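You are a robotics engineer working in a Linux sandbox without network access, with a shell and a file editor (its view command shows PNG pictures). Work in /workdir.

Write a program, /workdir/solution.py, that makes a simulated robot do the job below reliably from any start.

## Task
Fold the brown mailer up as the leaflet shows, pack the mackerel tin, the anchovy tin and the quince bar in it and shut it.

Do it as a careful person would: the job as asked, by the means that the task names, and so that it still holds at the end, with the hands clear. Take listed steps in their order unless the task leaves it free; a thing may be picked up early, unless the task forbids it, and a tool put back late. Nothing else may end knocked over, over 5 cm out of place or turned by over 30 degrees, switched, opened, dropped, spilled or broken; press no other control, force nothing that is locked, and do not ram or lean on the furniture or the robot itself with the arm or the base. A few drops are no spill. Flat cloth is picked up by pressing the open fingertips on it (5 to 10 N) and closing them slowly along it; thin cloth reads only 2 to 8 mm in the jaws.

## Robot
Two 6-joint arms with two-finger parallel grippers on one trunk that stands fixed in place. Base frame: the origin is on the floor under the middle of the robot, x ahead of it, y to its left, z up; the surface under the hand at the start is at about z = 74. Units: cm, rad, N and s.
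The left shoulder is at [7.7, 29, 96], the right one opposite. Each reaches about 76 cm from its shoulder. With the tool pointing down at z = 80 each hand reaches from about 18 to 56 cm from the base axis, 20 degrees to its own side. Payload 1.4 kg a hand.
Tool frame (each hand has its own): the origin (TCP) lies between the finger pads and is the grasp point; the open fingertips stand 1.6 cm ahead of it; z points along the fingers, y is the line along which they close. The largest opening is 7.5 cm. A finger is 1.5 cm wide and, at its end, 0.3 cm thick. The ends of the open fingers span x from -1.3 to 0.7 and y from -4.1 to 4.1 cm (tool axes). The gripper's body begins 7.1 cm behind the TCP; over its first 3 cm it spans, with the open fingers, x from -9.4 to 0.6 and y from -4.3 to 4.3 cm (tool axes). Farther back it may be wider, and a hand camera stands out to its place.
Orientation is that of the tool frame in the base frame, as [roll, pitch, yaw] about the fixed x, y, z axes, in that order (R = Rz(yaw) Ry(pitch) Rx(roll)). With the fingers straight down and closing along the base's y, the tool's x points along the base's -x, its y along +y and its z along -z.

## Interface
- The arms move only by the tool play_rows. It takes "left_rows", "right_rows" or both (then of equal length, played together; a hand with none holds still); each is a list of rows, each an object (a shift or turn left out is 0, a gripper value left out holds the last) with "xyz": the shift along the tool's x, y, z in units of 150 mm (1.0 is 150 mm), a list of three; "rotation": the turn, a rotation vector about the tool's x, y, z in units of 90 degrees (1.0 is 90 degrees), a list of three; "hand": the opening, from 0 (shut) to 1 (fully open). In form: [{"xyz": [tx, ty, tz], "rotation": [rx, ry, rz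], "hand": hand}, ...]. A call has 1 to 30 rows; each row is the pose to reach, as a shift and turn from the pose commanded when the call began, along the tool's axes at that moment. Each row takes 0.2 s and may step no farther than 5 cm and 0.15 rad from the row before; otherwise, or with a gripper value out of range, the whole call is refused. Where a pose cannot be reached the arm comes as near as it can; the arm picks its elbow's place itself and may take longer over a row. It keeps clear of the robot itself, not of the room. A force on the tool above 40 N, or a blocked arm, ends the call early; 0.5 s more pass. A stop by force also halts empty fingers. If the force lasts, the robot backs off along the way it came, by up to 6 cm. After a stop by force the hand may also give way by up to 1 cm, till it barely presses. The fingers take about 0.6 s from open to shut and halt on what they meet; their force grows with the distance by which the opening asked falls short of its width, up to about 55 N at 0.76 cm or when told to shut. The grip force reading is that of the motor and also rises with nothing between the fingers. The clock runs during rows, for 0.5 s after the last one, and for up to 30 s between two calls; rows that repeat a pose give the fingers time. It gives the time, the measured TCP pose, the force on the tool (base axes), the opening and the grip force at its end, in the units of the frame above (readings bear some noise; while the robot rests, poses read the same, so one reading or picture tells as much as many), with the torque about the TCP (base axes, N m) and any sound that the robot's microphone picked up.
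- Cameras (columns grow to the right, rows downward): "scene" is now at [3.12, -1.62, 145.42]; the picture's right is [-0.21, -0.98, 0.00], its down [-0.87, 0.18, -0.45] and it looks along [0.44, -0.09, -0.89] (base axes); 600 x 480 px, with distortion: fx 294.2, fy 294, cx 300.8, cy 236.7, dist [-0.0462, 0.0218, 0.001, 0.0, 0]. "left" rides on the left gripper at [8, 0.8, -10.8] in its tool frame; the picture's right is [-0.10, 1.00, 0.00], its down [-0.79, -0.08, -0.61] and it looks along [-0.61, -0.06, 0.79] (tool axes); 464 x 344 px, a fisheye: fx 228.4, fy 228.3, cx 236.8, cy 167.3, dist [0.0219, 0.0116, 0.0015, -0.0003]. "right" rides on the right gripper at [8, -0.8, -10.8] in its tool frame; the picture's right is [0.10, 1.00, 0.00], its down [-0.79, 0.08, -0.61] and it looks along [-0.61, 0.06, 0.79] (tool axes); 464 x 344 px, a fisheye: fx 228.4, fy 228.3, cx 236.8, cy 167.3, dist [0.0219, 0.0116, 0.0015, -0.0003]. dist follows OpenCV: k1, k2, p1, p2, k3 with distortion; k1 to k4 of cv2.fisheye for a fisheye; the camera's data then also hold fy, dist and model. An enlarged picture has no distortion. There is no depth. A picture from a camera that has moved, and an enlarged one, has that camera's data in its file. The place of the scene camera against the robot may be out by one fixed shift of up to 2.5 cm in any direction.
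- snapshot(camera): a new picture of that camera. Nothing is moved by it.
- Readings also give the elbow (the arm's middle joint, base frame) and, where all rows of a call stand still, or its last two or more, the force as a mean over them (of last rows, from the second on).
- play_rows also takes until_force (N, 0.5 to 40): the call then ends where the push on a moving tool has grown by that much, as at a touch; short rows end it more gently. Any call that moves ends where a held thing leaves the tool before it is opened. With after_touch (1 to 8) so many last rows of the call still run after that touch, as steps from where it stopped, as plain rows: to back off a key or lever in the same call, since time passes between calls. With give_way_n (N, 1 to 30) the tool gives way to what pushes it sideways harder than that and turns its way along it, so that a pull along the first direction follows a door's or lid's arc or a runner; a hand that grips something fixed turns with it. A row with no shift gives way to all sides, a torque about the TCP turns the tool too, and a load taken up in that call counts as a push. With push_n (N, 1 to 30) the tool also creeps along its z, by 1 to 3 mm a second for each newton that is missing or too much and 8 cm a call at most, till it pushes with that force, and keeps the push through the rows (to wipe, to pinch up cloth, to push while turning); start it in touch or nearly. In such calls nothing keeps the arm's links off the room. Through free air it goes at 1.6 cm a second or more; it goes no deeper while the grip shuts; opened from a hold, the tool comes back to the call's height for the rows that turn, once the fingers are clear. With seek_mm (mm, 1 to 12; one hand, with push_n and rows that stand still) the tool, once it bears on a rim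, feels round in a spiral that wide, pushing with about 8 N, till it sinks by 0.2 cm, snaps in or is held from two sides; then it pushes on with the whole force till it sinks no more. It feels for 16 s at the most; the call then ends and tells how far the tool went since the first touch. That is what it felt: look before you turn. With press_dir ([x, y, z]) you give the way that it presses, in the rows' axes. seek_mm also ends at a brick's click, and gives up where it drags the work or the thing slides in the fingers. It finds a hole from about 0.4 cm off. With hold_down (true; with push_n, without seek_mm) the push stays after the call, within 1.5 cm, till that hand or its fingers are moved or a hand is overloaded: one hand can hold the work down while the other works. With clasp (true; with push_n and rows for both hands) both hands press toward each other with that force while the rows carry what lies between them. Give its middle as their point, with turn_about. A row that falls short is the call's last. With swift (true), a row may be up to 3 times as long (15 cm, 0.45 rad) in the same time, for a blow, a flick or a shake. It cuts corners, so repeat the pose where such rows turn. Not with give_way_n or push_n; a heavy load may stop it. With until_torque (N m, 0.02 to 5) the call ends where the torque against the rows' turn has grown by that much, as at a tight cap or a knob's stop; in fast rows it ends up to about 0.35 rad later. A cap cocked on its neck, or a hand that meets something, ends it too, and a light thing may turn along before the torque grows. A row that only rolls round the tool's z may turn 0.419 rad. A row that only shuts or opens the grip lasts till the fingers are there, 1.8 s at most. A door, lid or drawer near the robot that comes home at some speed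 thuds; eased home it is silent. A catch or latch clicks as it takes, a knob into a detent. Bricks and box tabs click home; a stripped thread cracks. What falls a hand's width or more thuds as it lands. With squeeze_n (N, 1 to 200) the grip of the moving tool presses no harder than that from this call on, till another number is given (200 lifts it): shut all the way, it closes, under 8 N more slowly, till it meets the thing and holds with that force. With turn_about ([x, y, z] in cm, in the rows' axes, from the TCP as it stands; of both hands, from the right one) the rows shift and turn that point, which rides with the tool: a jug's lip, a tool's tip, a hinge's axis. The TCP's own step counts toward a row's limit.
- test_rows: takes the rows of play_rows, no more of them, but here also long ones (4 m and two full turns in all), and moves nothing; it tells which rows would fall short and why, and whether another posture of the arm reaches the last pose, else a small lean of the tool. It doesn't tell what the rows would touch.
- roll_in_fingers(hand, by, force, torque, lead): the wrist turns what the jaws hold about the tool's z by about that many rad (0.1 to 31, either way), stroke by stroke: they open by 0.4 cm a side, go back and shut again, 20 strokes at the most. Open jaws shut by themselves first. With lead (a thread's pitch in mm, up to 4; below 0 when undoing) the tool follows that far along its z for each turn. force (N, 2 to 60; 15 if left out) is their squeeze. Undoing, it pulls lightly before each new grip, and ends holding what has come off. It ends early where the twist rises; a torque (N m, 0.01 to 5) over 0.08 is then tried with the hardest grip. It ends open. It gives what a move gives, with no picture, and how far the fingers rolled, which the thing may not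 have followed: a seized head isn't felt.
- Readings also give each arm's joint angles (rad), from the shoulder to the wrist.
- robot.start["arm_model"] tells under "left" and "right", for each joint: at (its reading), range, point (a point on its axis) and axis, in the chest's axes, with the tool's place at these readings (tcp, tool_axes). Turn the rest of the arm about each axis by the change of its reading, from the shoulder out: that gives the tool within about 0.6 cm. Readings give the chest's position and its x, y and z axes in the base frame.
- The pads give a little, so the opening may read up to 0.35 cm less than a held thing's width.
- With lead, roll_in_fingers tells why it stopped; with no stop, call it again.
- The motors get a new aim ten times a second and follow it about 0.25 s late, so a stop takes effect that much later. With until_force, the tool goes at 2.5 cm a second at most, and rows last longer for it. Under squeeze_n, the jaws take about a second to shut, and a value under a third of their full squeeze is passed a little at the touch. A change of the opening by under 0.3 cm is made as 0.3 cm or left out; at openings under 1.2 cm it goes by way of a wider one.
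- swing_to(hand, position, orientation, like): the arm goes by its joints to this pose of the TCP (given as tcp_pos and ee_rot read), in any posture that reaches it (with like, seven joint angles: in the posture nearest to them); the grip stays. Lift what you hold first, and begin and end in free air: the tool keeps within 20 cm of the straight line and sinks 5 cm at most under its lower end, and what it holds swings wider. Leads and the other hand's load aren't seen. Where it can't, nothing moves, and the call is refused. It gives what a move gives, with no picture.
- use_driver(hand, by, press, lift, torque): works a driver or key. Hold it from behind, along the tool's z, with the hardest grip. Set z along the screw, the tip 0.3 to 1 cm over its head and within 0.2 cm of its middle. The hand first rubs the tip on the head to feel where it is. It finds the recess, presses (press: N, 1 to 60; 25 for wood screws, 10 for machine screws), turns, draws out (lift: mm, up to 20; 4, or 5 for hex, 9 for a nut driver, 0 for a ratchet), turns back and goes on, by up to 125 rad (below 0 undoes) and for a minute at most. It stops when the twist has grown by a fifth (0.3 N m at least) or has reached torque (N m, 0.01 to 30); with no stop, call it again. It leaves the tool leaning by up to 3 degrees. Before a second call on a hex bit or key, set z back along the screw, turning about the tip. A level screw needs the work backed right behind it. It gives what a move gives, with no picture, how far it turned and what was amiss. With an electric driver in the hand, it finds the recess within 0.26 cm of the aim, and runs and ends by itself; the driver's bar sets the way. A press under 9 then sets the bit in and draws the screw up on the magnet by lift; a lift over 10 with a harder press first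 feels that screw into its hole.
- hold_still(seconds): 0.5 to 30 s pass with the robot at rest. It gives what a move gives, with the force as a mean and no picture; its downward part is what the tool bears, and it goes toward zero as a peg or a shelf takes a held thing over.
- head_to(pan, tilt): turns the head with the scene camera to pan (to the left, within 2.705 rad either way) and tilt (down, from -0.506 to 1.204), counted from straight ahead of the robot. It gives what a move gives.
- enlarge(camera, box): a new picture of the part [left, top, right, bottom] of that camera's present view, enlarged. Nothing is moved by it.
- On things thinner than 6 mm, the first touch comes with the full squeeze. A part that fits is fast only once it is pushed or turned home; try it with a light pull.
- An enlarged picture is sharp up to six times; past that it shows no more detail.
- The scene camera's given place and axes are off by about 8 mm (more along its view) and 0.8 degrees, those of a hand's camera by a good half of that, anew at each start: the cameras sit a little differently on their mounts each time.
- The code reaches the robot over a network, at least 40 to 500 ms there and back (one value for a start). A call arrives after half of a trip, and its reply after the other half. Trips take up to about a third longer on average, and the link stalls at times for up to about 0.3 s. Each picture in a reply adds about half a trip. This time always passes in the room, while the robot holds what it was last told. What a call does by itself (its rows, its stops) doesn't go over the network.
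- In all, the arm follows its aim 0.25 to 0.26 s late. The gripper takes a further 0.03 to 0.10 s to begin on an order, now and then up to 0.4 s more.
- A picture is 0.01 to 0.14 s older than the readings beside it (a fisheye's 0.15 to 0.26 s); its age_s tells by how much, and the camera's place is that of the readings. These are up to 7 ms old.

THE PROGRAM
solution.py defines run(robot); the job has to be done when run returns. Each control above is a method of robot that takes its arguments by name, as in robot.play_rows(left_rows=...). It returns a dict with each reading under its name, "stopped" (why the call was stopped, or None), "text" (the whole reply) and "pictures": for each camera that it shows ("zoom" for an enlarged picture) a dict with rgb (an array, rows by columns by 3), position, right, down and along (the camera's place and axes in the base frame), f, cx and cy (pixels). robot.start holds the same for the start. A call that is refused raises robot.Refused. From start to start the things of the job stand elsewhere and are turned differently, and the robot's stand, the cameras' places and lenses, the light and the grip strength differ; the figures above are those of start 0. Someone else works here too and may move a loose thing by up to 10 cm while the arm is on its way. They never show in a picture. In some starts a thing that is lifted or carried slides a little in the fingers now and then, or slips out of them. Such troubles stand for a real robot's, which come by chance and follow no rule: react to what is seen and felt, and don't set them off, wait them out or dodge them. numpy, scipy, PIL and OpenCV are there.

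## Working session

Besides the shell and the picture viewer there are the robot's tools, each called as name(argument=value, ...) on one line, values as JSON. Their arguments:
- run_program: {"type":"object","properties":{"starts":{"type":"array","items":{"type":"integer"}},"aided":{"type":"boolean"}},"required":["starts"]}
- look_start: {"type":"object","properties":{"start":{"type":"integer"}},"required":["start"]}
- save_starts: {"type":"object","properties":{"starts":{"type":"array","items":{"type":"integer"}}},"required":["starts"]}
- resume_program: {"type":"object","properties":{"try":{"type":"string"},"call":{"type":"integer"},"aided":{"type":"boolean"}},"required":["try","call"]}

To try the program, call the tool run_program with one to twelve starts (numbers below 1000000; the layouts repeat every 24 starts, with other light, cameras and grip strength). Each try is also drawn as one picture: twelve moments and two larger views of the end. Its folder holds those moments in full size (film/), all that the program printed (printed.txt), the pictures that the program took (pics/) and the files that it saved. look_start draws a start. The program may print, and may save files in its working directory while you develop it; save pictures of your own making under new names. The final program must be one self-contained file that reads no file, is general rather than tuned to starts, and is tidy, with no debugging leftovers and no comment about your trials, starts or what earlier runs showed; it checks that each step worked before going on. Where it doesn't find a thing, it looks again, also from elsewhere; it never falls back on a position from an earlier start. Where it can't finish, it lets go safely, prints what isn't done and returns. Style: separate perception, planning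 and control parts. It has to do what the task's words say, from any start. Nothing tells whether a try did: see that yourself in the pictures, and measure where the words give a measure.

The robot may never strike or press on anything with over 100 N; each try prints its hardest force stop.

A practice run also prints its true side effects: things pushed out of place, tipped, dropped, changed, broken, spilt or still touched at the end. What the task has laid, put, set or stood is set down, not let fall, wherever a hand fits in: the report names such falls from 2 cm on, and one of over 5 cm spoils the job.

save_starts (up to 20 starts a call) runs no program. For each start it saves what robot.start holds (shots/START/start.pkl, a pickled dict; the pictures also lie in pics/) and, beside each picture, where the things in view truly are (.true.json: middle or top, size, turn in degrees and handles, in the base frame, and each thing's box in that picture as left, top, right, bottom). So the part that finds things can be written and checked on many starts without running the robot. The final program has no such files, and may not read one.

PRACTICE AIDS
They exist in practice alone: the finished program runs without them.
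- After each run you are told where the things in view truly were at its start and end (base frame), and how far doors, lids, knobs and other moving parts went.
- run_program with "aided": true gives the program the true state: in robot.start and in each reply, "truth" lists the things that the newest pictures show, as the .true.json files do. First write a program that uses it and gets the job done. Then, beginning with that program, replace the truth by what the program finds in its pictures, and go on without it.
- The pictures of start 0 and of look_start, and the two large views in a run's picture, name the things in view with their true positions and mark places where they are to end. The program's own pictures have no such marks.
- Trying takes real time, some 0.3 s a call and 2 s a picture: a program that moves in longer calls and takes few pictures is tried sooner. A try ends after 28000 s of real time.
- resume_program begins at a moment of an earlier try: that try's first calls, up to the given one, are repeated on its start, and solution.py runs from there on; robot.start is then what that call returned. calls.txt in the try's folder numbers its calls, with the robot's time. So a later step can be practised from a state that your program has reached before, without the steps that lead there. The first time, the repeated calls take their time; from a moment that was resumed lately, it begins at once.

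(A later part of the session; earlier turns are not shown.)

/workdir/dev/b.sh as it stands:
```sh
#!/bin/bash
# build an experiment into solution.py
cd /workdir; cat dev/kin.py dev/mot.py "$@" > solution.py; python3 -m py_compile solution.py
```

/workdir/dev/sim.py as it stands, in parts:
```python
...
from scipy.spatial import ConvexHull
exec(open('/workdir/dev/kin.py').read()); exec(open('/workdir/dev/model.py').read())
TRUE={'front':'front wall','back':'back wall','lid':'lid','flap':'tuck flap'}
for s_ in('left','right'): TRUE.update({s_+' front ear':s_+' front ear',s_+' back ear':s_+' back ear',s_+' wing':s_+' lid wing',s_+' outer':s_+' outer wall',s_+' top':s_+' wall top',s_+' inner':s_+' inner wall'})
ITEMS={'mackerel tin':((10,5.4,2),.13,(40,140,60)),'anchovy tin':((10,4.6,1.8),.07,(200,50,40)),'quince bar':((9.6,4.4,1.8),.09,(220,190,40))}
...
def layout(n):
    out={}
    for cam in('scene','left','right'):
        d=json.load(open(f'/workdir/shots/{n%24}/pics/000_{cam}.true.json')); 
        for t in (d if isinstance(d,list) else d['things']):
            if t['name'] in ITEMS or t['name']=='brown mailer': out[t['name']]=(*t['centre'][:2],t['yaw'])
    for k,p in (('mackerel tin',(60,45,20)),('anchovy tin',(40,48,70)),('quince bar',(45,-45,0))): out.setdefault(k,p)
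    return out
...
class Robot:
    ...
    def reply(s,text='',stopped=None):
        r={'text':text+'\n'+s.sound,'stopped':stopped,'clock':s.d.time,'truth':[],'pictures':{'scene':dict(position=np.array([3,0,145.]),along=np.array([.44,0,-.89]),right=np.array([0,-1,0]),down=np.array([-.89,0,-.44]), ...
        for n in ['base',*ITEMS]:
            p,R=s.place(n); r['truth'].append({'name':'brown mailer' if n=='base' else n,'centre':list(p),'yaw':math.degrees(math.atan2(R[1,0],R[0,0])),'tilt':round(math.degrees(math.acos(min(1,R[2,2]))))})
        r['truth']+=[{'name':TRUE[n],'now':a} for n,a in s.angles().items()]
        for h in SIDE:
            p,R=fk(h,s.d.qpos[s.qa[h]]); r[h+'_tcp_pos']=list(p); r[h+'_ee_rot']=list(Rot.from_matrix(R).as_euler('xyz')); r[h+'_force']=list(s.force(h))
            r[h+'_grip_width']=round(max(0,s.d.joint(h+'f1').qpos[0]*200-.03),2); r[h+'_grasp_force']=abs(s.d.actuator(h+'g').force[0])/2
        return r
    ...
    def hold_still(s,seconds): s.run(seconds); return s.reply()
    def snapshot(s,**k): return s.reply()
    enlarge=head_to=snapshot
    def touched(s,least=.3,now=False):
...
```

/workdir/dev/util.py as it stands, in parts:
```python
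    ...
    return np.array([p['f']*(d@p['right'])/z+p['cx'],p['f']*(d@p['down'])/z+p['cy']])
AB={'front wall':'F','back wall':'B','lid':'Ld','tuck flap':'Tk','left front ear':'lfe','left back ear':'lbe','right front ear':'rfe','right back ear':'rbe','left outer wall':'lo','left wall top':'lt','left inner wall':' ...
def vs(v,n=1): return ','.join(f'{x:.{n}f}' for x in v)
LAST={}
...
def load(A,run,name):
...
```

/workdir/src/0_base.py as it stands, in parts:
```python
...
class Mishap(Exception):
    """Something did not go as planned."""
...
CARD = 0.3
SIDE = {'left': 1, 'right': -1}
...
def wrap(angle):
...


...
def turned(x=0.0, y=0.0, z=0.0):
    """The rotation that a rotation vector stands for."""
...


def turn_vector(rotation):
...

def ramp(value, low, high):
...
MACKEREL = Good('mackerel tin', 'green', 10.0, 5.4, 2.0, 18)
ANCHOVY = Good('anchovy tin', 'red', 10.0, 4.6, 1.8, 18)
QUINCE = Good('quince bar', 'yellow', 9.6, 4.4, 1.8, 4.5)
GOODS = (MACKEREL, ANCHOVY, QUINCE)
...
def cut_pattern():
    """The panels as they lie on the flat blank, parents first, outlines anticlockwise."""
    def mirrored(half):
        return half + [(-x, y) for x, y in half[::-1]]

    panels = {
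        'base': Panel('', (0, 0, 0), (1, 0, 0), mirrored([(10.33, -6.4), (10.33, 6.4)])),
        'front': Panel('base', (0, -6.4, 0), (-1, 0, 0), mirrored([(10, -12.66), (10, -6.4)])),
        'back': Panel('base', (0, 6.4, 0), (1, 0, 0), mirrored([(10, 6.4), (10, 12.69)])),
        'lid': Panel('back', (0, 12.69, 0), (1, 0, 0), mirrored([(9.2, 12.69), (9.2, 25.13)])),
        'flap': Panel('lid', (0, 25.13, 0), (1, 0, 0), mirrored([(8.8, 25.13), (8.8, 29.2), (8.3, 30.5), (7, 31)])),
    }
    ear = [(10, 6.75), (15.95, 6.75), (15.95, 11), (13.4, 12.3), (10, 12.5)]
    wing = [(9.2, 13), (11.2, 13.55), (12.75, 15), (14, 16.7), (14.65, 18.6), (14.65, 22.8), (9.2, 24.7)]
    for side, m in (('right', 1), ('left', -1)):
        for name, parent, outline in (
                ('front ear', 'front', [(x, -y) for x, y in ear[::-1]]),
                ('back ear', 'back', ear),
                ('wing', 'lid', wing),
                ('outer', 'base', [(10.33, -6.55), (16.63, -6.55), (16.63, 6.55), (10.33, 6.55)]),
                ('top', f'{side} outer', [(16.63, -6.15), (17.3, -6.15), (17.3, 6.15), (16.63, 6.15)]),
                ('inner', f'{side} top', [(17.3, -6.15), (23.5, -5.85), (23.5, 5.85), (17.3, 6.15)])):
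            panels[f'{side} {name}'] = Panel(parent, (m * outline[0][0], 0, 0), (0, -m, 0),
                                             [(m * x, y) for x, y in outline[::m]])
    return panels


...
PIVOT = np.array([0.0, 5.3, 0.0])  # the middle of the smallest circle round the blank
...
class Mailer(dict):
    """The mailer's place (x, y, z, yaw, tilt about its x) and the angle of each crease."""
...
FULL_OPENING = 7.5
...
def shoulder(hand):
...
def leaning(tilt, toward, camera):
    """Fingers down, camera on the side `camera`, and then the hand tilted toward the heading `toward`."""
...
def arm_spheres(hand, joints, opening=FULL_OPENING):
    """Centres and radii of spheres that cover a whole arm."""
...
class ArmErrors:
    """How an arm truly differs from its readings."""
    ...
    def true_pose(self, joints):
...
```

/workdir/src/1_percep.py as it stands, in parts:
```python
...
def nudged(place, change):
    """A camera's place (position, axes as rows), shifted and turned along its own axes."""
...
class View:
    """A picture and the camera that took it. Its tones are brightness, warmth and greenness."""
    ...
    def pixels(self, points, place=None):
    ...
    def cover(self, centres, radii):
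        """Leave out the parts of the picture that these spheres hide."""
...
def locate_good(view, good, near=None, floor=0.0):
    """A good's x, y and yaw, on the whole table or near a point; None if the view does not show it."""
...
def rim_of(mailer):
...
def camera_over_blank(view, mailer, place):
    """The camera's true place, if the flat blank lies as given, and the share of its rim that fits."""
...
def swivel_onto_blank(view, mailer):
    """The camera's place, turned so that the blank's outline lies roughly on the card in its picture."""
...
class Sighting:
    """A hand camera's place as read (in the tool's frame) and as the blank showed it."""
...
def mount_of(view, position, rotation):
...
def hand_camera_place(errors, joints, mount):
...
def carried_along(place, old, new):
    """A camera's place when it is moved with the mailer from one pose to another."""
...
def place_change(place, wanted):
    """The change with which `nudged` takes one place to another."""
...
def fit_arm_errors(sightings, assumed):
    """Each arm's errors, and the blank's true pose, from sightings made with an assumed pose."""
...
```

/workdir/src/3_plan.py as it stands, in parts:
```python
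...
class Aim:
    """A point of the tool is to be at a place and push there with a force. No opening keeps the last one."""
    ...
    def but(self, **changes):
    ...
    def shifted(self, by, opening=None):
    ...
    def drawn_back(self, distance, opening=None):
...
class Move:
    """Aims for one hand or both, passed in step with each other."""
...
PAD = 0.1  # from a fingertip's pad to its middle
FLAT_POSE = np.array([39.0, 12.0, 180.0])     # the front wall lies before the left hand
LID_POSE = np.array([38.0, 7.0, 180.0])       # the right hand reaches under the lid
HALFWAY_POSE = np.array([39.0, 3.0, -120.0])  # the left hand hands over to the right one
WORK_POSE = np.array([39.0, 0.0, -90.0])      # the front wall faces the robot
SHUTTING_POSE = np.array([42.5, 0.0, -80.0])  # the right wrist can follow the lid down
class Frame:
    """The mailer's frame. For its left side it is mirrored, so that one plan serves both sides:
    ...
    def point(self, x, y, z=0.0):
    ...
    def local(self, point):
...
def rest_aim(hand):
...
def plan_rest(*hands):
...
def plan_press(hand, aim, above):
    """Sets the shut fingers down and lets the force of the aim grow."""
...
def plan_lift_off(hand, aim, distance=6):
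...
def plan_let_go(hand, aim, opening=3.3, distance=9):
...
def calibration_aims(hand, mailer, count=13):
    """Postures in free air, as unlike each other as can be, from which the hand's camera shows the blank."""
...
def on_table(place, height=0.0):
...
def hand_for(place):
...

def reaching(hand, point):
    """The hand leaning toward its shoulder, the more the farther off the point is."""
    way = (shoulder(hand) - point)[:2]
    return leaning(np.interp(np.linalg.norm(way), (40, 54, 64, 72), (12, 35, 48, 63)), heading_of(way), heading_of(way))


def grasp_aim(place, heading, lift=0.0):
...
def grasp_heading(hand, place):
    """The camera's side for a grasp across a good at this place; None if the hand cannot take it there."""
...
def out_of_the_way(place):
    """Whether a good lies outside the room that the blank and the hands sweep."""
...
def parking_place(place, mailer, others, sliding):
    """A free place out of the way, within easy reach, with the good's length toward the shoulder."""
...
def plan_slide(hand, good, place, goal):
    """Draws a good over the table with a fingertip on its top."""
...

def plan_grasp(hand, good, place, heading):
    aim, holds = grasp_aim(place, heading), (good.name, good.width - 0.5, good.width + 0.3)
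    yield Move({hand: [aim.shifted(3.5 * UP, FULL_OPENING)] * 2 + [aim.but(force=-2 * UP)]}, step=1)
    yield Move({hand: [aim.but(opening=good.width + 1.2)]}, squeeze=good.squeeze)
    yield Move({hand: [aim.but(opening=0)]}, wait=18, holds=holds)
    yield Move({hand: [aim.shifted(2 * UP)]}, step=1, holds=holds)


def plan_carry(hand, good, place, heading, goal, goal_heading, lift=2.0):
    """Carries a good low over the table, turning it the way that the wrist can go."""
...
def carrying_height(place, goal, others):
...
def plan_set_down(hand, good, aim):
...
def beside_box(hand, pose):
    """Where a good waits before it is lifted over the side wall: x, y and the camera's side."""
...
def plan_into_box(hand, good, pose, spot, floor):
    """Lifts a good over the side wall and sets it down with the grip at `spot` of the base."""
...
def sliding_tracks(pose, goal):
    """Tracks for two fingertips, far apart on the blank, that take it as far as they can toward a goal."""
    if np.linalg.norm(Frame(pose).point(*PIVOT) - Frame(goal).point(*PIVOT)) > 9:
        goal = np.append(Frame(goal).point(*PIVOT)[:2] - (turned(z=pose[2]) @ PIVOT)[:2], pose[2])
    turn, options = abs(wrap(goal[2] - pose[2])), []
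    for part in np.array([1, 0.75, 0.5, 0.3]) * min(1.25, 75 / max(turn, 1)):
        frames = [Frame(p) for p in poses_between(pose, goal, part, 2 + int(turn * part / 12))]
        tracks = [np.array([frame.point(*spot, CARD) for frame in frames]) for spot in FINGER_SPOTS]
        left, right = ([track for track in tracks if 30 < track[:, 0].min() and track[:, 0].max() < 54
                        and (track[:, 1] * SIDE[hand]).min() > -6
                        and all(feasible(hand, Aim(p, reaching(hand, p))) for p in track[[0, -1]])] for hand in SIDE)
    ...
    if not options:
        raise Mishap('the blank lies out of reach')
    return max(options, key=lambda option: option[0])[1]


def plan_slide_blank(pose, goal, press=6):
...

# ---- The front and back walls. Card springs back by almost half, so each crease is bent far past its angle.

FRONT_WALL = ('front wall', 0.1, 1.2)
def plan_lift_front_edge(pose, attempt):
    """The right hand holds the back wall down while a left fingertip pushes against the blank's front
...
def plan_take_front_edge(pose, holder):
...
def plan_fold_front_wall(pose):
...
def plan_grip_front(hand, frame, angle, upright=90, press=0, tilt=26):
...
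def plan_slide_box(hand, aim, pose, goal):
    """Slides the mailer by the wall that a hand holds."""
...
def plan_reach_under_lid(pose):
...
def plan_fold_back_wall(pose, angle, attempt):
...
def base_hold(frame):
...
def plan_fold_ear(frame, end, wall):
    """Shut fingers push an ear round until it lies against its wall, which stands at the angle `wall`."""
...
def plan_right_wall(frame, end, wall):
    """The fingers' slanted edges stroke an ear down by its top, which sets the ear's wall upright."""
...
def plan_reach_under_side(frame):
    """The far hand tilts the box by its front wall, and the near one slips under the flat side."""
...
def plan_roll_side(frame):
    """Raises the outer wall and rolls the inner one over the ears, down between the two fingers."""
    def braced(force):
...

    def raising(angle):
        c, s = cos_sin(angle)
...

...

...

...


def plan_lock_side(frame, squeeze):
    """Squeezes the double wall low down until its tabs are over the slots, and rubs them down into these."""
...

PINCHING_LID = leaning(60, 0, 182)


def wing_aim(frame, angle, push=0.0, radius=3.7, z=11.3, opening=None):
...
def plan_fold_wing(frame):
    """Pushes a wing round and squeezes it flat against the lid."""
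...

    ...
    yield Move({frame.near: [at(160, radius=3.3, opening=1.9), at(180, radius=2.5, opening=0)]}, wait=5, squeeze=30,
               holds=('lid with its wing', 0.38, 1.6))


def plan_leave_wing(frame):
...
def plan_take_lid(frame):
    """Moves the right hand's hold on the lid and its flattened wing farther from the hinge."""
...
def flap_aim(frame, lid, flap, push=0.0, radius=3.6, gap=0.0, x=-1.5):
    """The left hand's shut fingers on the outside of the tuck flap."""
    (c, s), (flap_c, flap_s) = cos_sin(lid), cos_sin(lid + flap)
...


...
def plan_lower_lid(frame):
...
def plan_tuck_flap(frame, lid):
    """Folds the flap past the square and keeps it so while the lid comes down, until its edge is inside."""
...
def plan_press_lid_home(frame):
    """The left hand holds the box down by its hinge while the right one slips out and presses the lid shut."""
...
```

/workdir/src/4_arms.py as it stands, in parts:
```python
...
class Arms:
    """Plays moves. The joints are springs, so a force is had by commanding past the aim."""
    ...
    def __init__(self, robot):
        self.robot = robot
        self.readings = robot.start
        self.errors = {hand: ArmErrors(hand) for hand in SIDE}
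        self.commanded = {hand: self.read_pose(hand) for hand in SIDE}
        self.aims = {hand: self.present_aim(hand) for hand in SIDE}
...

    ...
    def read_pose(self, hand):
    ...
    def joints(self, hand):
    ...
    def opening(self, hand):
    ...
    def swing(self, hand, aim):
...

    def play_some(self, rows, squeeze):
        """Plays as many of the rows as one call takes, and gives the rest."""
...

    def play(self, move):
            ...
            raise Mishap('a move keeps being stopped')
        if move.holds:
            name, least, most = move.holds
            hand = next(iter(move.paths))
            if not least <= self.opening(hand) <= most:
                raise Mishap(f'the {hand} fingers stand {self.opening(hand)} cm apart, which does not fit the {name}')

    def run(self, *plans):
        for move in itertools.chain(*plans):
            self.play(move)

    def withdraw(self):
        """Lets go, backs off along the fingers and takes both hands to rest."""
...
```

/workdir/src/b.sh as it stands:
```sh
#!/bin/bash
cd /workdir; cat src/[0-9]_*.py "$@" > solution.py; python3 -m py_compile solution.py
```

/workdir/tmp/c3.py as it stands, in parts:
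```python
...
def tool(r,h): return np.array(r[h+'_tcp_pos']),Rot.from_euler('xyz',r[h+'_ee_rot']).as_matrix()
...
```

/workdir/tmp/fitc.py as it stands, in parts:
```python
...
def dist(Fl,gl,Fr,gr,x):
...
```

```bash
cd /workdir; python3 - <<'E'
s=open('src/4_arms.py').read()
s=s.replace('''    def play_some(self, rows, squeeze):''','''    def as_row(self, hand, position, rotation, opening):
        origin, axes = self.commanded[hand]
        row = {'xyz': (axes.T @ (position - origin) / 15).tolist(), 'rotation': (turn_vector(axes.T @ rotation) / 90).tolist()}
        return row if opening is None else {**row, 'hand': min(float(opening) / FULL_OPENING, 1.0)}

    def play_some(self, rows, squeeze):''')
s+='''class Eyes:
    """Takes pictures, corrects the cameras' places, and looks again where it does not find a thing."""

    HEAD_TILT = 1.05

    def __init__(self, arms):
        self.arms = arms
        self.correction = np.zeros(6)
        self.wide = None

    def picture(self, name, **arguments):
        pictures = self.arms.call(name, **arguments)['pictures']
        return View(pictures['zoom' if name == 'enlarge' else arguments['camera']])

    def turn_head(self, pan=0.0):
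        self.arms.call('head_to', pan=pan, tilt=self.HEAD_TILT)
        self.wide = self.picture('snapshot', camera='scene')

    def hide_arm(self, view, hand):
        errors = self.arms.errors[hand]
        centres, radii = arm_spheres(hand, self.arms.joints(hand) + errors.offsets, self.arms.opening(hand))
        view.cover(centres + errors.shift, radii)

    def scene_view(self, around=None, reach=125):
        """The whole picture of the head's camera, or the part within `reach` pixels of a point, enlarged."""
        if around is None:
            view = self.picture('snapshot', camera='scene')
        else:
            middle = np.clip(self.wide.pixels(around), reach, self.wide.size - reach)
            view = self.picture('enlarge', camera='scene', box=[int(edge) for edge in (*(middle - reach), *(middle + reach))])
        view.place = nudged(view.place, self.correction)
        for hand in SIDE:
            self.hide_arm(view, hand)
        return view

    def hand_view(self, hand):
        """A picture of a hand's camera, and where that camera is read to sit on the tool."""
        view = self.picture('snapshot', camera=hand)
        mount = mount_of(view, *self.arms.read_pose(hand))
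        view.place = hand_camera_place(self.arms.errors[hand], self.arms.joints(hand), mount)
        return view, mount

    def search(self, name, locate):
        """What `locate` finds in the head's view, else in the hands' views, else with the head turned."""
        found = locate(self.scene_view())
        for hand in SIDE:
            if found is None:
                found = locate(self.hand_view(hand)[0])
        for hand in SIDE:
            if found is None:
                self.arms.swing(hand, rest_aim(hand).shifted((0, -24 * SIDE[hand], 8)))
                self.turn_head(0.6 * SIDE[hand])
                found = locate(self.scene_view())
                self.arms.swing(hand, rest_aim(hand))
                self.turn_head()
        if found is None:
            raise Mishap(f'the {name} is nowhere to be seen')
        return found

    def find_blank(self):
        return self.search('flat mailer', locate_blank)

    def find_good(self, good):
        place = self.search(good.name, lambda view: locate_good(view, good))
        closer = self.good_near(good, place)
        return place if closer is None else closer

    def good_near(self, good, place, hand=None, floor=0.0):
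        view = self.hand_view(hand)[0] if hand else self.scene_view(on_table(place), 80)
        return locate_good(view, good, place, floor)

    def follow_mailer(self, expected, unsure):
        middle = Frame(expected.pose).point(0, 5, 6 * ramp(expected['back'], 20, 70))
        return fit_mailer(self.scene_view(middle), expected, unsure)

    def calibrate(self):
        """Measures the errors of both arms and of the head's camera on the flat blank, and gives the blank."""
        self.correction = np.zeros(6)
        blank = self.find_blank()
        middle, sightings = Frame(blank.pose).point(*PIVOT), {hand: [] for hand in SIDE}
        before = self.scene_view(middle)
        place, share = camera_over_blank(before, blank, before.place)
        for hand in SIDE:
            self.arms.errors[hand] = ArmErrors(hand)
            for aim in calibration_aims(hand, blank):
                self.arms.swing(hand, aim)
                view, mount = self.hand_view(hand)
                seen, fitting = camera_over_blank(view, blank, swivel_onto_blank(view, blank))
                if fitting > 0.3:
                    sightings[hand].append(Sighting(view, self.arms.joints(hand), mount, seen))
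            self.arms.swing(hand, rest_aim(hand))
        later, later_share = camera_over_blank(self.scene_view(middle), blank, place)
        rim = rim_of(blank)[0]
        if min(share, later_share) < 0.45 or abs(before.pixels(rim, later) - before.pixels(rim, place)).max() > 2.5:
            raise Mishap('the blank has not lain still in plain view')
        if min(map(len, sightings.values())) < 4:
            raise Mishap("a hand's camera has not shown the blank well")
        self.arms.errors, pose = fit_arm_errors(sightings, blank.pose)
        self.correction = place_change(before.place, carried_along(place, blank.pose, pose))
        return Mailer(zip(('x', 'y', 'yaw'), pose))


'''
open('src/4_arms.py','w').write(s)
E
cat > src/5_job.py <<'E'
class Job:
    """The steps in their order. Each is checked by a look and tried again if it has not worked."""

    # Where the goods are set down in the box: x, y and the height of what they lie on.
    SPOTS = {MACKEREL: (-3.3, 0.8, CARD), ANCHOVY: (3.7, 0.8, CARD), QUINCE: (-3.3, 0.8, CARD + MACKEREL.height)}

    def __init__(self, robot):
        self.arms = Arms(robot)
        self.eyes = Eyes(self.arms)
        self.mailer = None
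        self.places = {}
        self.unsure = ()

    def achieve(self, what, is_done, action, creases=(), tries=3):
        """Repeats an action until it shows as done. `creases` are those that it may leave at any angle."""
        self.unsure = creases
        for attempt in itertools.count():
            if is_done():
                return
            if attempt == tries:
                raise Mishap(f'could not {what}')
            try:
                action(attempt)
            except Mishap as mishap:
                print(f'Trying to {what}: {mishap}.')
                self.arms.withdraw()
                if self.mailer:
                    self.look()

    def look(self, expected=(), pose=None):
        """Brings what is known of the mailer up to date, and gives its pose."""
        moved = {} if pose is None else dict(zip(('x', 'y', 'yaw'), pose))
        self.mailer = self.eyes.follow_mailer(self.mailer.but({**dict(expected), **moved}), self.unsure)
        return self.mailer.pose

    def lies_at(self, goal, distance=2.0, angle=5.0):
        return math.dist(self.mailer.pose[:2], goal[:2]) < distance and abs(wrap(self.mailer['yaw'] - goal[2])) < angle

    def let_go(self, *hands):
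        for hand in hands:
            self.arms.run(plan_let_go(hand, self.arms.aims[hand]))
        self.arms.run(plan_rest(*hands))

    # ---- Getting ready

    def get_ready(self):
        for hand in SIDE:
            self.arms.swing(hand, rest_aim(hand))
        self.eyes.turn_head()
        self.achieve('measure the arms', lambda: self.mailer, self.calibrate)
        self.achieve('lay the blank ready', lambda: not self.goods_in_the_way() and self.lies_at(FLAT_POSE),
                     self.make_room, tries=20)

    def calibrate(self, _):
        self.mailer = self.eyes.calibrate()

    def goods_in_the_way(self):
        self.places = {good: self.eyes.find_good(good) for good in GOODS}
        return [good for good in GOODS if not out_of_the_way(self.places[good])]

    def make_room(self, _):
        """Parks the nearest good that is in the way or, once there is none, slides the blank."""
        waiting = [good for good in GOODS if not out_of_the_way(self.places[good])]
        if waiting:
            self.park(min(waiting, key=lambda good: reach_to(self.places[good])))
        else:
            self.arms.run(plan_slide_blank(self.mailer.pose, FLAT_POSE), plan_rest())
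        self.look(pose=self.eyes.find_blank().pose)

    # ---- The goods

    def others_than(self, good):
        return [place for other, place in self.places.items() if other != good]

    def park(self, good):
        place, others = self.places[good], self.others_than(good)
        hand = hand_for(place)
        if grasp_heading(hand, place) is None:
            self.arms.run(plan_slide(hand, good, place, parking_place(place, self.mailer, others, True)))
        else:
            goal = parking_place(place, self.mailer, others, False)
            self.bring(hand, good, goal)
            self.arms.run(plan_set_down(hand, good, grasp_aim(goal, goal[2])))
        self.arms.run(plan_rest(hand))

    def bring(self, hand, good, goal):
        """Picks a good up, after a last look with the hand's camera, and holds it just over a goal."""
        place = self.places[good]
        for _ in range(3):
            heading = grasp_heading(hand, place)
            if heading is None:
                break
            self.arms.run(plan_approach(hand, place, heading))
            expected, place = place, self.eyes.good_near(good, place, hand)
            if place is None:
                break
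            turn = wrap(2 * (place[2] - heading)) / 2
            if math.dist(place[:2], expected[:2]) < 2 and abs(turn) < 12:
                lift = carrying_height(place, goal, self.others_than(good))
                self.arms.run(plan_grasp(hand, good, place, heading + turn),
                              plan_carry(hand, good, place, heading + turn, goal, goal[2], lift))
                return
        raise Mishap(f'the {good.name} is no longer where it was seen')

    def packed(self, good):
        """Looks for a good, first in the box, and tells whether it lies there."""
        frame = Frame(self.mailer.pose)
        place = self.eyes.good_near(good, frame.point(*self.SPOTS[good]), floor=self.SPOTS[good][2])
        self.places[good] = self.eyes.find_good(good) if place is None else place
        x, y, _ = frame.local(on_table(self.places[good]))
        return abs(x) < 8 and abs(y) < 5

    def put_in(self, good):
        hand = hand_for(self.places[good])
        if grasp_heading(hand, self.places[good]) is None:
            self.park(good)
            return
        spot = np.array(self.SPOTS[good])
        if good == QUINCE:
            spot[0] = Frame(self.mailer.pose).local(on_table(self.places[MACKEREL]))[0]
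        self.bring(hand, good, beside_box(hand, self.mailer.pose))
        self.arms.run(plan_into_box(hand, good, self.look(), spot[:2], spot[2]), plan_rest(hand))
        self.look()

    def pack(self):
        for good in GOODS:
            self.achieve(f'pack the {good.name}', lambda: self.packed(good), lambda _: self.put_in(good), tries=7)

    # ---- Folding

    def raise_front_wall(self, attempt):
        pose = self.mailer.pose
        self.arms.run(plan_lift_front_edge(pose, attempt))
        self.arms.run(plan_take_front_edge(pose, self.arms.aims['right']), plan_fold_front_wall(pose))
        self.slide_box('left', self.look({'front': 82, 'back': 15}), LID_POSE)

    def raise_back_wall(self, attempt):
        if self.mailer['back'] < 40:
            if not self.arms.holds('left', FRONT_WALL):
                self.arms.run(plan_grip_front('left', Frame(self.mailer.pose, 'left'), self.mailer['front'], 85, 3, 0))
            self.arms.run(plan_reach_under_lid(self.look()), plan_let_go('left', self.arms.aims['left'], 2.3, 5.5))
        self.arms.run(plan_fold_back_wall(self.mailer.pose, self.mailer['back'], attempt), plan_rest())
        self.look({'back': 86, 'left back ear': -14, 'right back ear': -14})

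    def slide_box(self, hand, pose, goal):
        self.arms.run(plan_slide_box(hand, self.arms.aims[hand], pose, goal))
        self.look({'front': 85}, goal)

    def turn_box(self, _):
        hand, goal = ('right', WORK_POSE) if self.lies_at(WORK_POSE, 15, 45) else ('left', HALFWAY_POSE)
        self.arms.run(plan_grip_front(hand, Frame(self.mailer.pose, 'left'), self.mailer['front'], 85, tilt=0),)
        self.arms.run(plan_slide_box(hand, self.arms.aims[hand], self.mailer.pose, goal))
        self.let_go(hand)
        self.look({'front': 83}, goal)

    def fold_ears(self, side, ends):
        frame = Frame(self.mailer.pose, side)
        self.arms.run(plan_press(frame.far, base_hold(frame), 11),
                      *(plan_fold_ear(frame, end, self.mailer[end]) for end in ends),
                      plan_rest(frame.near), plan_lift_off(frame.far, base_hold(frame), 12), plan_rest(frame.far))
        self.look({f'{side} {end} ear': 87 for end in ends})

    def open_ears(self, side):
        return [end for end in ('back', 'front') if self.mailer[f'{side} {end} ear'] < 70]

    def side_locked(self, side):
        return abs(self.mailer[f'{side} outer'] - 90) < 8 and self.mailer[f'{side} top'] + self.mailer[f'{side} inner'] > 165

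    def roll_side(self, side):
        frame = Frame(self.mailer.pose, side)
        self.arms.run(plan_grip_front(frame.far, frame, self.mailer['front'], press=6))
        for _ in range(2):
            if self.mailer['back'] < 82:
                self.arms.run(plan_right_wall(frame, 'back', self.mailer['back']), plan_rest(frame.near))
                frame = Frame(self.look({'front': 88, 'back': 86}), side)
        self.arms.run(plan_reach_under_side(frame))
        frame, clicks = Frame(self.look({'front': 88}), side), self.arms.clicks
        self.arms.run(plan_roll_side(frame))
        for squeeze in (14, 12, 16, 10, 14):
            if self.arms.clicks < clicks + 2:
                self.arms.run(plan_lock_side(frame, squeeze))
        self.let_go(frame.near, frame.far)
        self.look({'front': 90, 'back': 90, f'{side} outer': 90, f'{side} top': 80, f'{side} inner': 99})

    def fold(self):
        self.achieve('raise the front wall', lambda: self.mailer['front'] > 60, self.raise_front_wall, ('front', 'back'), 5)
        self.achieve('raise the back wall', lambda: self.mailer['back'] > 82, self.raise_back_wall, ('front', 'back'), 4)
        self.achieve('turn the box', lambda: self.lies_at(WORK_POSE), self.turn_box, ('front', 'back'), 5)
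        for side in ('left', 'right'):
            self.achieve(f'fold the {side} ears in', lambda: not self.open_ears(side),
                         lambda _: self.fold_ears(side, self.open_ears(side)),
                         ('front', 'back', f'{side} front ear', f'{side} back ear'))
        for side in ('right', 'left'):
            self.achieve(f'lock the {side} wall', lambda: self.side_locked(side), lambda _: self.roll_side(side),
                         ('front', 'back', f'{side} outer', f'{side} top', f'{side} inner'))

    # ---- Shutting

    def fold_left_wing(self, _):
        frame = Frame(self.mailer.pose, 'left')
        self.arms.run(plan_grip_front('right', frame, 90, press=15))
        if self.mailer['left wing'] < 88:
            self.arms.run(plan_fold_wing(frame), plan_leave_wing(frame), plan_rest('left'))
        self.arms.run(plan_slide_box('right', self.arms.aims['right'], self.mailer.pose, SHUTTING_POSE))
        self.let_go('right')
        self.look({'left wing': 100}, SHUTTING_POSE)

    def shut_lid(self, _):
        frame = Frame(self.mailer.pose)
        self.arms.run(plan_grip_front('left', frame, 90, press=15), plan_fold_wing(frame), plan_take_lid(frame),
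                      plan_lower_lid(frame))
        frame = Frame(self.look({'right wing': 172, 'lid': 49}))
        self.arms.run(plan_tuck_flap(frame, self.mailer['lid']), plan_press_lid_home(frame), plan_rest())
        self.look({'lid': 90, 'flap': 90, 'left wing': 100, 'right wing': 100})

    def shut(self):
        self.achieve('fold the left wing', lambda: self.mailer['left wing'] >= 88 and self.lies_at(SHUTTING_POSE),
                     self.fold_left_wing, ('left wing', 'lid'), 4)
        self.achieve('shut the lid', lambda: self.mailer['lid'] > 85 and self.mailer['flap'] > 80, self.shut_lid,
                     ('lid', 'flap', 'left wing', 'right wing'))


def run(robot):
    job = Job(robot)
    stages = [('laying out the work', job.get_ready), ('folding the mailer', job.fold),
              ('packing the goods', job.pack), ('shutting the lid', job.shut)]
    for index, (_, stage) in enumerate(stages):
        try:
            stage()
        except Mishap as mishap:
            print(f'Stopped: {mishap}. Not done: {", ".join(name for name, _ in stages[index:])}.')
            job.arms.withdraw()
            return
    print('The mailer is folded, packed and shut.')
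E
python3 - <<'E'
s=open('/workdir/src/4_arms.py').read()
old=s[s.index("        if move.holds:\n"):s.index("    def run(self, *plans)")]
s=s.replace(old,'''        hand = next(iter(move.paths))
        if move.holds and not self.holds(hand, move.holds):
            raise Mishap(f'the {hand} fingers stand {self.opening(hand)} cm apart, which does not fit the {move.holds[0]}')

    def holds(self, hand, thing):
        _, least, most = thing
        return least <= self.opening(hand) <= most

''')
open('/workdir/src/4_arms.py','w').write(s)
s=open('/workdir/src/3_plan.py').read()
s=s.replace('''def reaching(hand, point):''','''def reach_to(place):
    return math.dist(place[:2], shoulder(hand_for(place))[:2])


def reaching(hand, point):''')
s=s.replace('''def plan_grasp(hand, good''','''def plan_approach(hand, place, heading):
    yield Move({hand: [grasp_aim(place, heading).drawn_back(10, FULL_OPENING)]}, step=4.5)


def plan_grasp(hand, good''')
s=s.replace("('lid with its wing', 0.38, 1.6)","LID_AND_WING").replace("PINCHING_LID = leaning(60, 0, 182)\n","PINCHING_LID = leaning(60, 0, 182)\nLID_AND_WING = ('lid with its wing', 0.38, 1.6)\n")
open('/workdir/src/3_plan.py','w').write(s)
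E
cat > dev/log.py <<'E'


# ---------------- development add-on: logging, checkpoints, oracle
import pickle, os, sys, time, copy
np.set_printoptions(precision=2, suppress=True, linewidth=200)
TRUE={'front':'front wall','back':'back wall','lid':'lid','flap':'tuck flap'}
for s_ in SIDE: TRUE.update({s_+' front ear':s_+' front ear',s_+' back ear':s_+' back ear',s_+' wing':s_+' lid wing',s_+' outer':s_+' outer wall',s_+' top':s_+' wall top',s_+' inner':s_+' inner wall'})
AB={n:{'front':'F','back':'B','lid':'Ld','flap':'Tk'}.get(n) or ''.join(w[0] for w in n.split()) for n in TRUE}
class D: T={}; n=0; last={}; out=None; looks=0; film=None; job=None; noise=0.; rng=np.random.default_rng(0); pic=None; tag=''
def vs(v,n=1): return ','.join(f'{x:.{n}f}' for x in v)
def log(*a):
    if D.out is None: D.out=open('log.txt','w')
    D.out.write(' '.join(map(str,a))+'\n'); D.out.flush()
_print=print
def print(*a): log('!!',*a); _print(D.n,*a)
def is_local(arms): return getattr(type(arms.robot),'local',0)
def keep(r):
    for t in r.get('truth') or []: D.T[t['name'].replace('brown mailer ','')]=t
def true_mailer():
    if 'brown mailer' not in D.T: return None
    t=D.T['brown mailer']; return Mailer({n:D.T[k]['now'] for n,k in TRUE.items() if k in D.T},x=t['centre'][0],y=t['centre'][1],yaw=t['yaw'],tilt=-t['tilt'],z=t['centre'][2]-74.15)
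def changes(m,last):
    s=''
    if m is None: return s
    now=np.array([m['x'],m['y'],m['z'],m['yaw']/4,m['tilt']/4])
    if abs(now-last.get('box',0)).max()>.29: last['box']=now; s+=f"box {vs(now[:2])},{m['yaw']:.0f} "+(f"z{m['z']:.1f} t{m['tilt']:.0f} " if abs(m['tilt'])>1 else '')
    for n,a in AB.items():
        if abs(m[n]-last.get(n,0))>2.5: last[n]=m[n]; s+=f"{a}={m[n]:.0f} "
    return s
_call,_play,_look,_achieve,_picture=Arms.call,Arms.play,Job.look,Job.achieve,Eyes.picture
def call(self,name,**k):
    D.n+=1; r=_call(self,name,**k); keep(r)
    if r.get('heard'): log('   heard',r['heard'])
    if r.get('stopped'): log('   stop',r['stopped'][:90])
    if 'out of reach' in r['text']: log('   ',[l for l in r['text'].split('\n') if 'out of reach' in l][0][:220])
    if name in('snapshot','enlarge') and not is_local(self): D.pic=r['pictures']['zoom' if name=='enlarge' else k['camera']]
    return r
def state(arms,tag,hands=()):
    m=true_mailer(); s=f'{D.n} {tag} '+changes(m,D.last); m=m or (D.job and D.job.mailer)
    for g in GOODS:
        if g.name in D.T:
            t=D.T[g.name]; now=np.array([*t['centre'],t['yaw']/8,t['tilt']/8])
            if abs(now-D.last.get(g,0)).max()>.5: D.last[g]=now; s+=f"{g.name[0]}:{vs(now[:3]-(0,0,74))},{t['yaw']:.0f}"+(f" t{t['tilt']} " if t['tilt']>2 else ' ')
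    for h in hands if m else ():
        fr=Frame(m.pose); a=arms.aims[h]; p,R=arms.errors[h].true_pose(arms.joints(h)); p=p+R@a.tool_point
        s+=f"|{h[0]} {vs(fr.local(p))}"
        if np.linalg.norm(p-a.point)>.6: s+=f" d{vs(fr.axes.T@(p-a.point))}"
        s+=f" w{arms.opening(h)} " if .02<arms.opening(h)<7.3 else ' '
    if is_local(arms):
        s+='  '+arms.robot.touched()
        if D.film: arms.robot.view(f'{D.n} {tag}'[:30],**D.film)
    log(s)
def run_(self,*plans):
    for plan in plans:
        for i,move in enumerate(plan):
            try: self.play(move)
            finally: state(self,f"{getattr(plan,'__name__','plan_move')[5:]}{i}",move.paths)
def record(kind,arms,**k):
    if is_local(arms): return
    os.makedirs('rec',exist_ok=True); p=dict(D.pic); p['rgb']=cv2.imencode('.png',np.asarray(p['rgb']))[1]
    pickle.dump(dict(k,pic=p,truth=copy.deepcopy(D.T),joints={h:arms.joints(h) for h in SIDE},opening={h:arms.opening(h) for h in SIDE},read={h:arms.read_pose(h) for h in SIDE},
                     errors={h:e.__dict__ for h,e in arms.errors.items()},correction=D.job.eyes.correction,tag=D.tag),open(f'rec/{D.n:04d}_{kind}.pkl','wb'))
def achieve(self,what,*a,**k):
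    D.job=self; D.tag=what; A=self.arms; log(f"== {what} (call {D.n}, {A.readings['clock']:.0f}s)")
    if not is_local(A):
        os.makedirs('rec',exist_ok=True)
        pickle.dump(dict(n=D.n,T=D.T,mailer=self.mailer and dict(self.mailer),places={g.name:p for g,p in self.places.items()},errors={h:e.__dict__ for h,e in A.errors.items()},commanded=A.commanded,
          aims={h:x.__dict__ for h,x in A.aims.items()},correction=self.eyes.correction,readings={k:v for k,v in A.readings.items() if k!='pictures'},what=what),open(f'rec/ck{D.n}.pkl','wb'))
    return _achieve(self,what,*a,**k)
def resumed(robot,run,n):
    d=pickle.load(open(f'/workdir/runs/{run}/rec/ck{n}.pkl','rb'))
    class R:
        start=d['readings']
        def __getattr__(s,k): return getattr(robot,k)
    job=D.job=Job(R()); A=job.arms; D.n=n; D.T=d['T']; job.mailer=Mailer(d['mailer']); job.places={g:d['places'][g.name] for g in GOODS if g.name in d['places']}
    A.errors={h:ArmErrors(**e) for h,e in d['errors'].items()}; A.commanded=d['commanded']; A.aims={h:Aim(**x) for h,x in d['aims'].items()}; job.eyes.correction=d['correction']
    job.eyes.wide=job.eyes.picture('snapshot',camera='scene'); return job
Arms.call,Arms.run,Job.achieve=call,run_,achieve
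_follow,_near,_find_good,_find_blank,_calibrate=Eyes.follow_mailer,Eyes.good_near,Eyes.find_good,Eyes.find_blank,Eyes.calibrate
def true_place(g): t=D.T[g.name]; return np.array([*t['centre'][:2],t['yaw']])
def follow(self,expected,unsure):
    if D.oracle:
        if is_local(self.arms): self.arms.call('snapshot')
        else: self.scene_view(Frame(expected.pose).point(0,5,6*ramp(expected['back'],20,70)))
        m=true_mailer(); m=m.but({k:m[k]+D.noise*D.rng.normal()*s for k,s in dict(x=.15,y=.15,yaw=.7,front=2,back=1,lid=2).items()})
    else: m=_follow(self,expected,unsure)
    t=true_mailer()
    if not D.oracle: log('   seen',changes(m,{**t,'box':np.array([t['x'],t['y'],t['z'],m['yaw']/4+wrap(t['yaw']-m['yaw'])/4,t['tilt']/4])} if t else D.last))
    record('mailer',self.arms,expected=dict(expected),unsure=unsure,found=dict(m)); return m
def near(self,good,place,hand=None,floor=0.):
    if is_local(self.arms):
        self.arms.call('snapshot'); p=true_place(good); return p if math.dist(p[:2],place[:2])<12 else None
    p=_near(self,good,place,hand,floor); record('good',self.arms,good=good.name,near=place,hand=hand,floor=floor,found=p)
    if p is not None and good.name in D.T:
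        e=p-true_place(good); e[2]=wrap(2*e[2])/2
        if hand or abs(e/(1,1,10)).max()>.6: log('   good',good.name[0],hand,'err',vs(e))
    elif hand or floor: log('   good',good.name[0],hand,None if p is None else vs(p))
    return p
def calibrate(self):
    m=_calibrate(self); log('   cal',vs(m.pose,2),true_mailer() and vs(true_mailer().pose,2),*[vs(np.degrees(e.offsets))+' '+vs(e.shift) for e in self.arms.errors.values()],vs(self.correction)); return m
Eyes.follow_mailer,Eyes.good_near,Eyes.calibrate=follow,near,calibrate
D.oracle='fit_mailer' not in globals()
def go_local():
    global LID_AND_WING
    D.oracle=True; LID_AND_WING=('lid with its wing',.29,1.6)
    Eyes.find_good=lambda s,g:true_place(g); Eyes.find_blank=Eyes.calibrate=lambda s:true_mailer(); Eyes.turn_head=lambda s,pan=0:None
E
sed -i "s/r={'text':text+'\\\\n'+s.sound,/r={'text':text,'heard':s.sound,/" dev/sim.py; grep -c "'heard':s.sound" dev/sim.py
cat > dev/loc.py <<'E'
"""python3 dev/loc.py seed [err] : whole job in the local sim, log in tmp/L<seed>.txt"""
import sys,time; sys.path[:0]=['/workdir','/workdir/dev']
import sim,solution as S
seed=int(sys.argv[1]); err=float(sys.argv[2]) if len(sys.argv)>2 else .3
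S.go_local(); S.D.noise=err/.3; S.D.rng=S.np.random.default_rng(seed); S.D.out=open(f'/workdir/tmp/L{seed}.txt','w'); r=sim.Robot(seed,err=err); S.keep(r.start); t=time.time()
S._print=lambda *a:print(seed,*[str(x)[:150] for x in a],flush=True)
S.run(r); print(seed,f'{r.d.time:.0f}s robot {time.time()-t:.0f}s real worst {r.worst:.0f}',S.changes(S.true_mailer(),{}))
E
src/b.sh dev/log.py; export OMP_NUM_THREADS=1; python3 dev/loc.py 23 & python3 dev/loc.py 4; wait
```

```text
1Traceback (most recent call last):
  File "/workdir/dev/loc.py", line 7, in <module>
    S.run(r); print(seed,f'{r.d.time:.0f}s robot {time.time()-t:.0f}s real worst {r.worst:.0f}',S.changes(S.true_mailer(),{}))
    ~~~~~^^^
  File "/workdir/solution.py", line 1643, in run
    stage()
    ~~~~~^^
  File "/workdir/solution.py", line 1465, in get_ready
    self.achieve('lay the blank ready', lambda: not self.goods_in_the_way() and self.lies_at(FLAT_POSE),
    ~~~~~~~~~~~~^^^^^^^^^^^^^^^^^^^^^^^^^^^^^^^^^^^^^^^^^^^^^^^^^^^^^^^^^^^^^^^^^^^^^^^^^^^^^^^^^^^^^^^^
                 self.make_room, tries=20)
                 ^^^^^^^^^^^^^^^^^^^^^^^^^
  File "/workdir/solution.py", line 1717, in achieve
    return _achieve(self,what,*a,**k)
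  File "/workdir/solution.py", line 1437, in achieve
    action(attempt)
    ~~~~~~^^^^^^^^^
  File "/workdir/solution.py", line 1479, in make_room
    self.park(min(waiting, key=lambda good: reach_to(self.places[good])))
    ~~~~~~~~~^^^^^^^^^^^^^^^^^^^^^^^^^^^^^^^^^^^^^^^^^^^^^^^^^^^^^^^^^^^^
  File "/workdir/solution.py", line 1496, in park
    self.bring(hand, good, goal)
    ~~~~~~~~~~^^^^^^^^^^^^^^^^^^
  File "/workdir/solution.py", line 1514, in bring
    self.arms.run(plan_grasp(hand, good, place, heading + turn),
    ~~~~~~~~~~~~~^^^^^^^^^^^^^^^^^^^^^^^^^^^^^^^^^^^^^^^^^^^^^^^
                  plan_carry(hand, good, place, heading + turn, goal, goal[2], lift))
                  ^^^^^^^^^^^^^^^^^^^^^^^^^^^^^^^^^^^^^^^^^^^^^^^^^^^^^^^^^^^^^^^^^^^
  File "/workdir/solution.py", line 1704, in run_
    try: self.play(move)
         ~~~~~~~~~^^^^^^
  File "/workdir/solution.py", line 1283, in play
    rows = rows and self.play_some(rows, move.squeeze)
                    ~~~~~~~~~~~~~~^^^^^^^^^^^^^^^^^^^^
  File "/workdir/solution.py", line 1263, in play_some
    steps = {hand: Aim(*poses[-1][hand]).toward(Aim(*goal), 1 / count) for hand, goal in goals.items()}
                   ~~~~~~~~~~~~~~~~~~~~~~~~~~~~^^^^^^^^^^^^^^^^^^^^^^^
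  File "/workdir/solution.py", line 587, in toward
    force=np.add(self.force, part * np.subtract(goal.force, self.force)))
                                    ~~~~~~~~~~~^^^^^^^^^^^^^^^^^^^^^^^^
TypeError: unsupported operand type(s) for -: 'int' and 'NoneType'
Traceback (most recent call last):
  File "/workdir/dev/loc.py", line 7, in <module>
    S.run(r); print(seed,f'{r.d.time:.0f}s robot {time.time()-t:.0f}s real worst {r.worst:.0f}',S.changes(S.true_mailer(),{}))
    ~~~~~^^^
  File "/workdir/solution.py", line 1643, in run
    stage()
    ~~~~~^^
  File "/workdir/solution.py", line 1465, in get_ready
    self.achieve('lay the blank ready', lambda: not self.goods_in_the_way() and self.lies_at(FLAT_POSE),
    ~~~~~~~~~~~~^^^^^^^^^^^^^^^^^^^^^^^^^^^^^^^^^^^^^^^^^^^^^^^^^^^^^^^^^^^^^^^^^^^^^^^^^^^^^^^^^^^^^^^^
  File "/workdir/solution.py", line 1717, in achieve
    return _achieve(self,what,*a,**k)
  File "/workdir/solution.py", line 1437, in achieve
    action(attempt)
    ~~~~~~^^^^^^^^^
  File "/workdir/solution.py", line 1479, in make_room
    self.park(min(waiting, key=lambda good: reach_to(self.places[good])))
    ~~~~~~~~~^^^^^^^^^^^^^^^^^^^^^^^^^^^^^^^^^^^^^^^^^^^^^^^^^^^^^^^^^^^^
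  File "/workdir/solution.py", line 1496, in park
    self.bring(hand, good, goal)
    ~~~~~~~~~~^^^^^^^^^^^^^^^^^^
  File "/workdir/solution.py", line 1514, in bring
    self.arms.run(plan_grasp(hand, good, place, heading + turn),
    ~~~~~~~~~~~~~^^^^^^^^^^^^^^^^^^^^^^^^^^^^^^^^^^^^^^^^^^^^^^^
  File "/workdir/solution.py", line 1704, in run_
    try: self.play(move)
         ~~~~~~~~~^^^^^^
  File "/workdir/solution.py", line 1283, in play
    rows = rows and self.play_some(rows, move.squeeze)
                    ~~~~~~~~~~~~~~^^^^^^^^^^^^^^^^^^^^
  File "/workdir/solution.py", line 1263, in play_some
    steps = {hand: Aim(*poses[-1][hand]).toward(Aim(*goal), 1 / count) for hand, goal in goals.items()}
                   ~~~~~~~~~~~~~~~~~~~~~~~~~~~~^^^^^^^^^^^^^^^^^^^^^^^
  File "/workdir/solution.py", line 587, in toward
    force=np.add(self.force, part * np.subtract(goal.force, self.force)))
                                    ~~~~~~~~~~~^^^^^^^^^^^^^^^^^^^^^^^^
TypeError: unsupported operand type(s) for -: 'int' and 'NoneType'
```

```bash
cd /workdir; sed -i 's/Aim(\*poses\[-1\]\[hand\]).toward/Aim(*poses[-1][hand][:2]).toward/' src/4_arms.py
src/b.sh dev/log.py; export OMP_NUM_THREADS=1; (python3 dev/loc.py 23 2>&1 | tail -12) & (python3 dev/loc.py 4 2>&1 | tail -12); wait
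```

```text
23 95 Trying to turn the box: the right fingers stand 0.04 cm apart, which does not fit the front wall.
23 202 Trying to lock the right wall: force 41.
23 203 While backing off: force 41
23 236 Trying to lock the right wall: force 40.
23 237 While backing off: force 40
23 243 Stopped: could not lock the right wall. Not done: folding the mailer, packing the goods, shutting the lid.
23 485s robot 47s real worst 41 box 40.4,0.9,-85 F=89 B=78 lfe=89 lbe=87 rfe=90 rbe=75 ro=35 rt=3 ri=54 
4 222 Stopped: could not lock the right wall. Not done: folding the mailer, packing the goods, shutting the lid.
4 498s robot 62s real worst 33 box 37.7,1.4,-85 F=88 B=82 lfe=85 lbe=80 rfe=91 rbe=73 ro=33 rt=24 ri=63 
```

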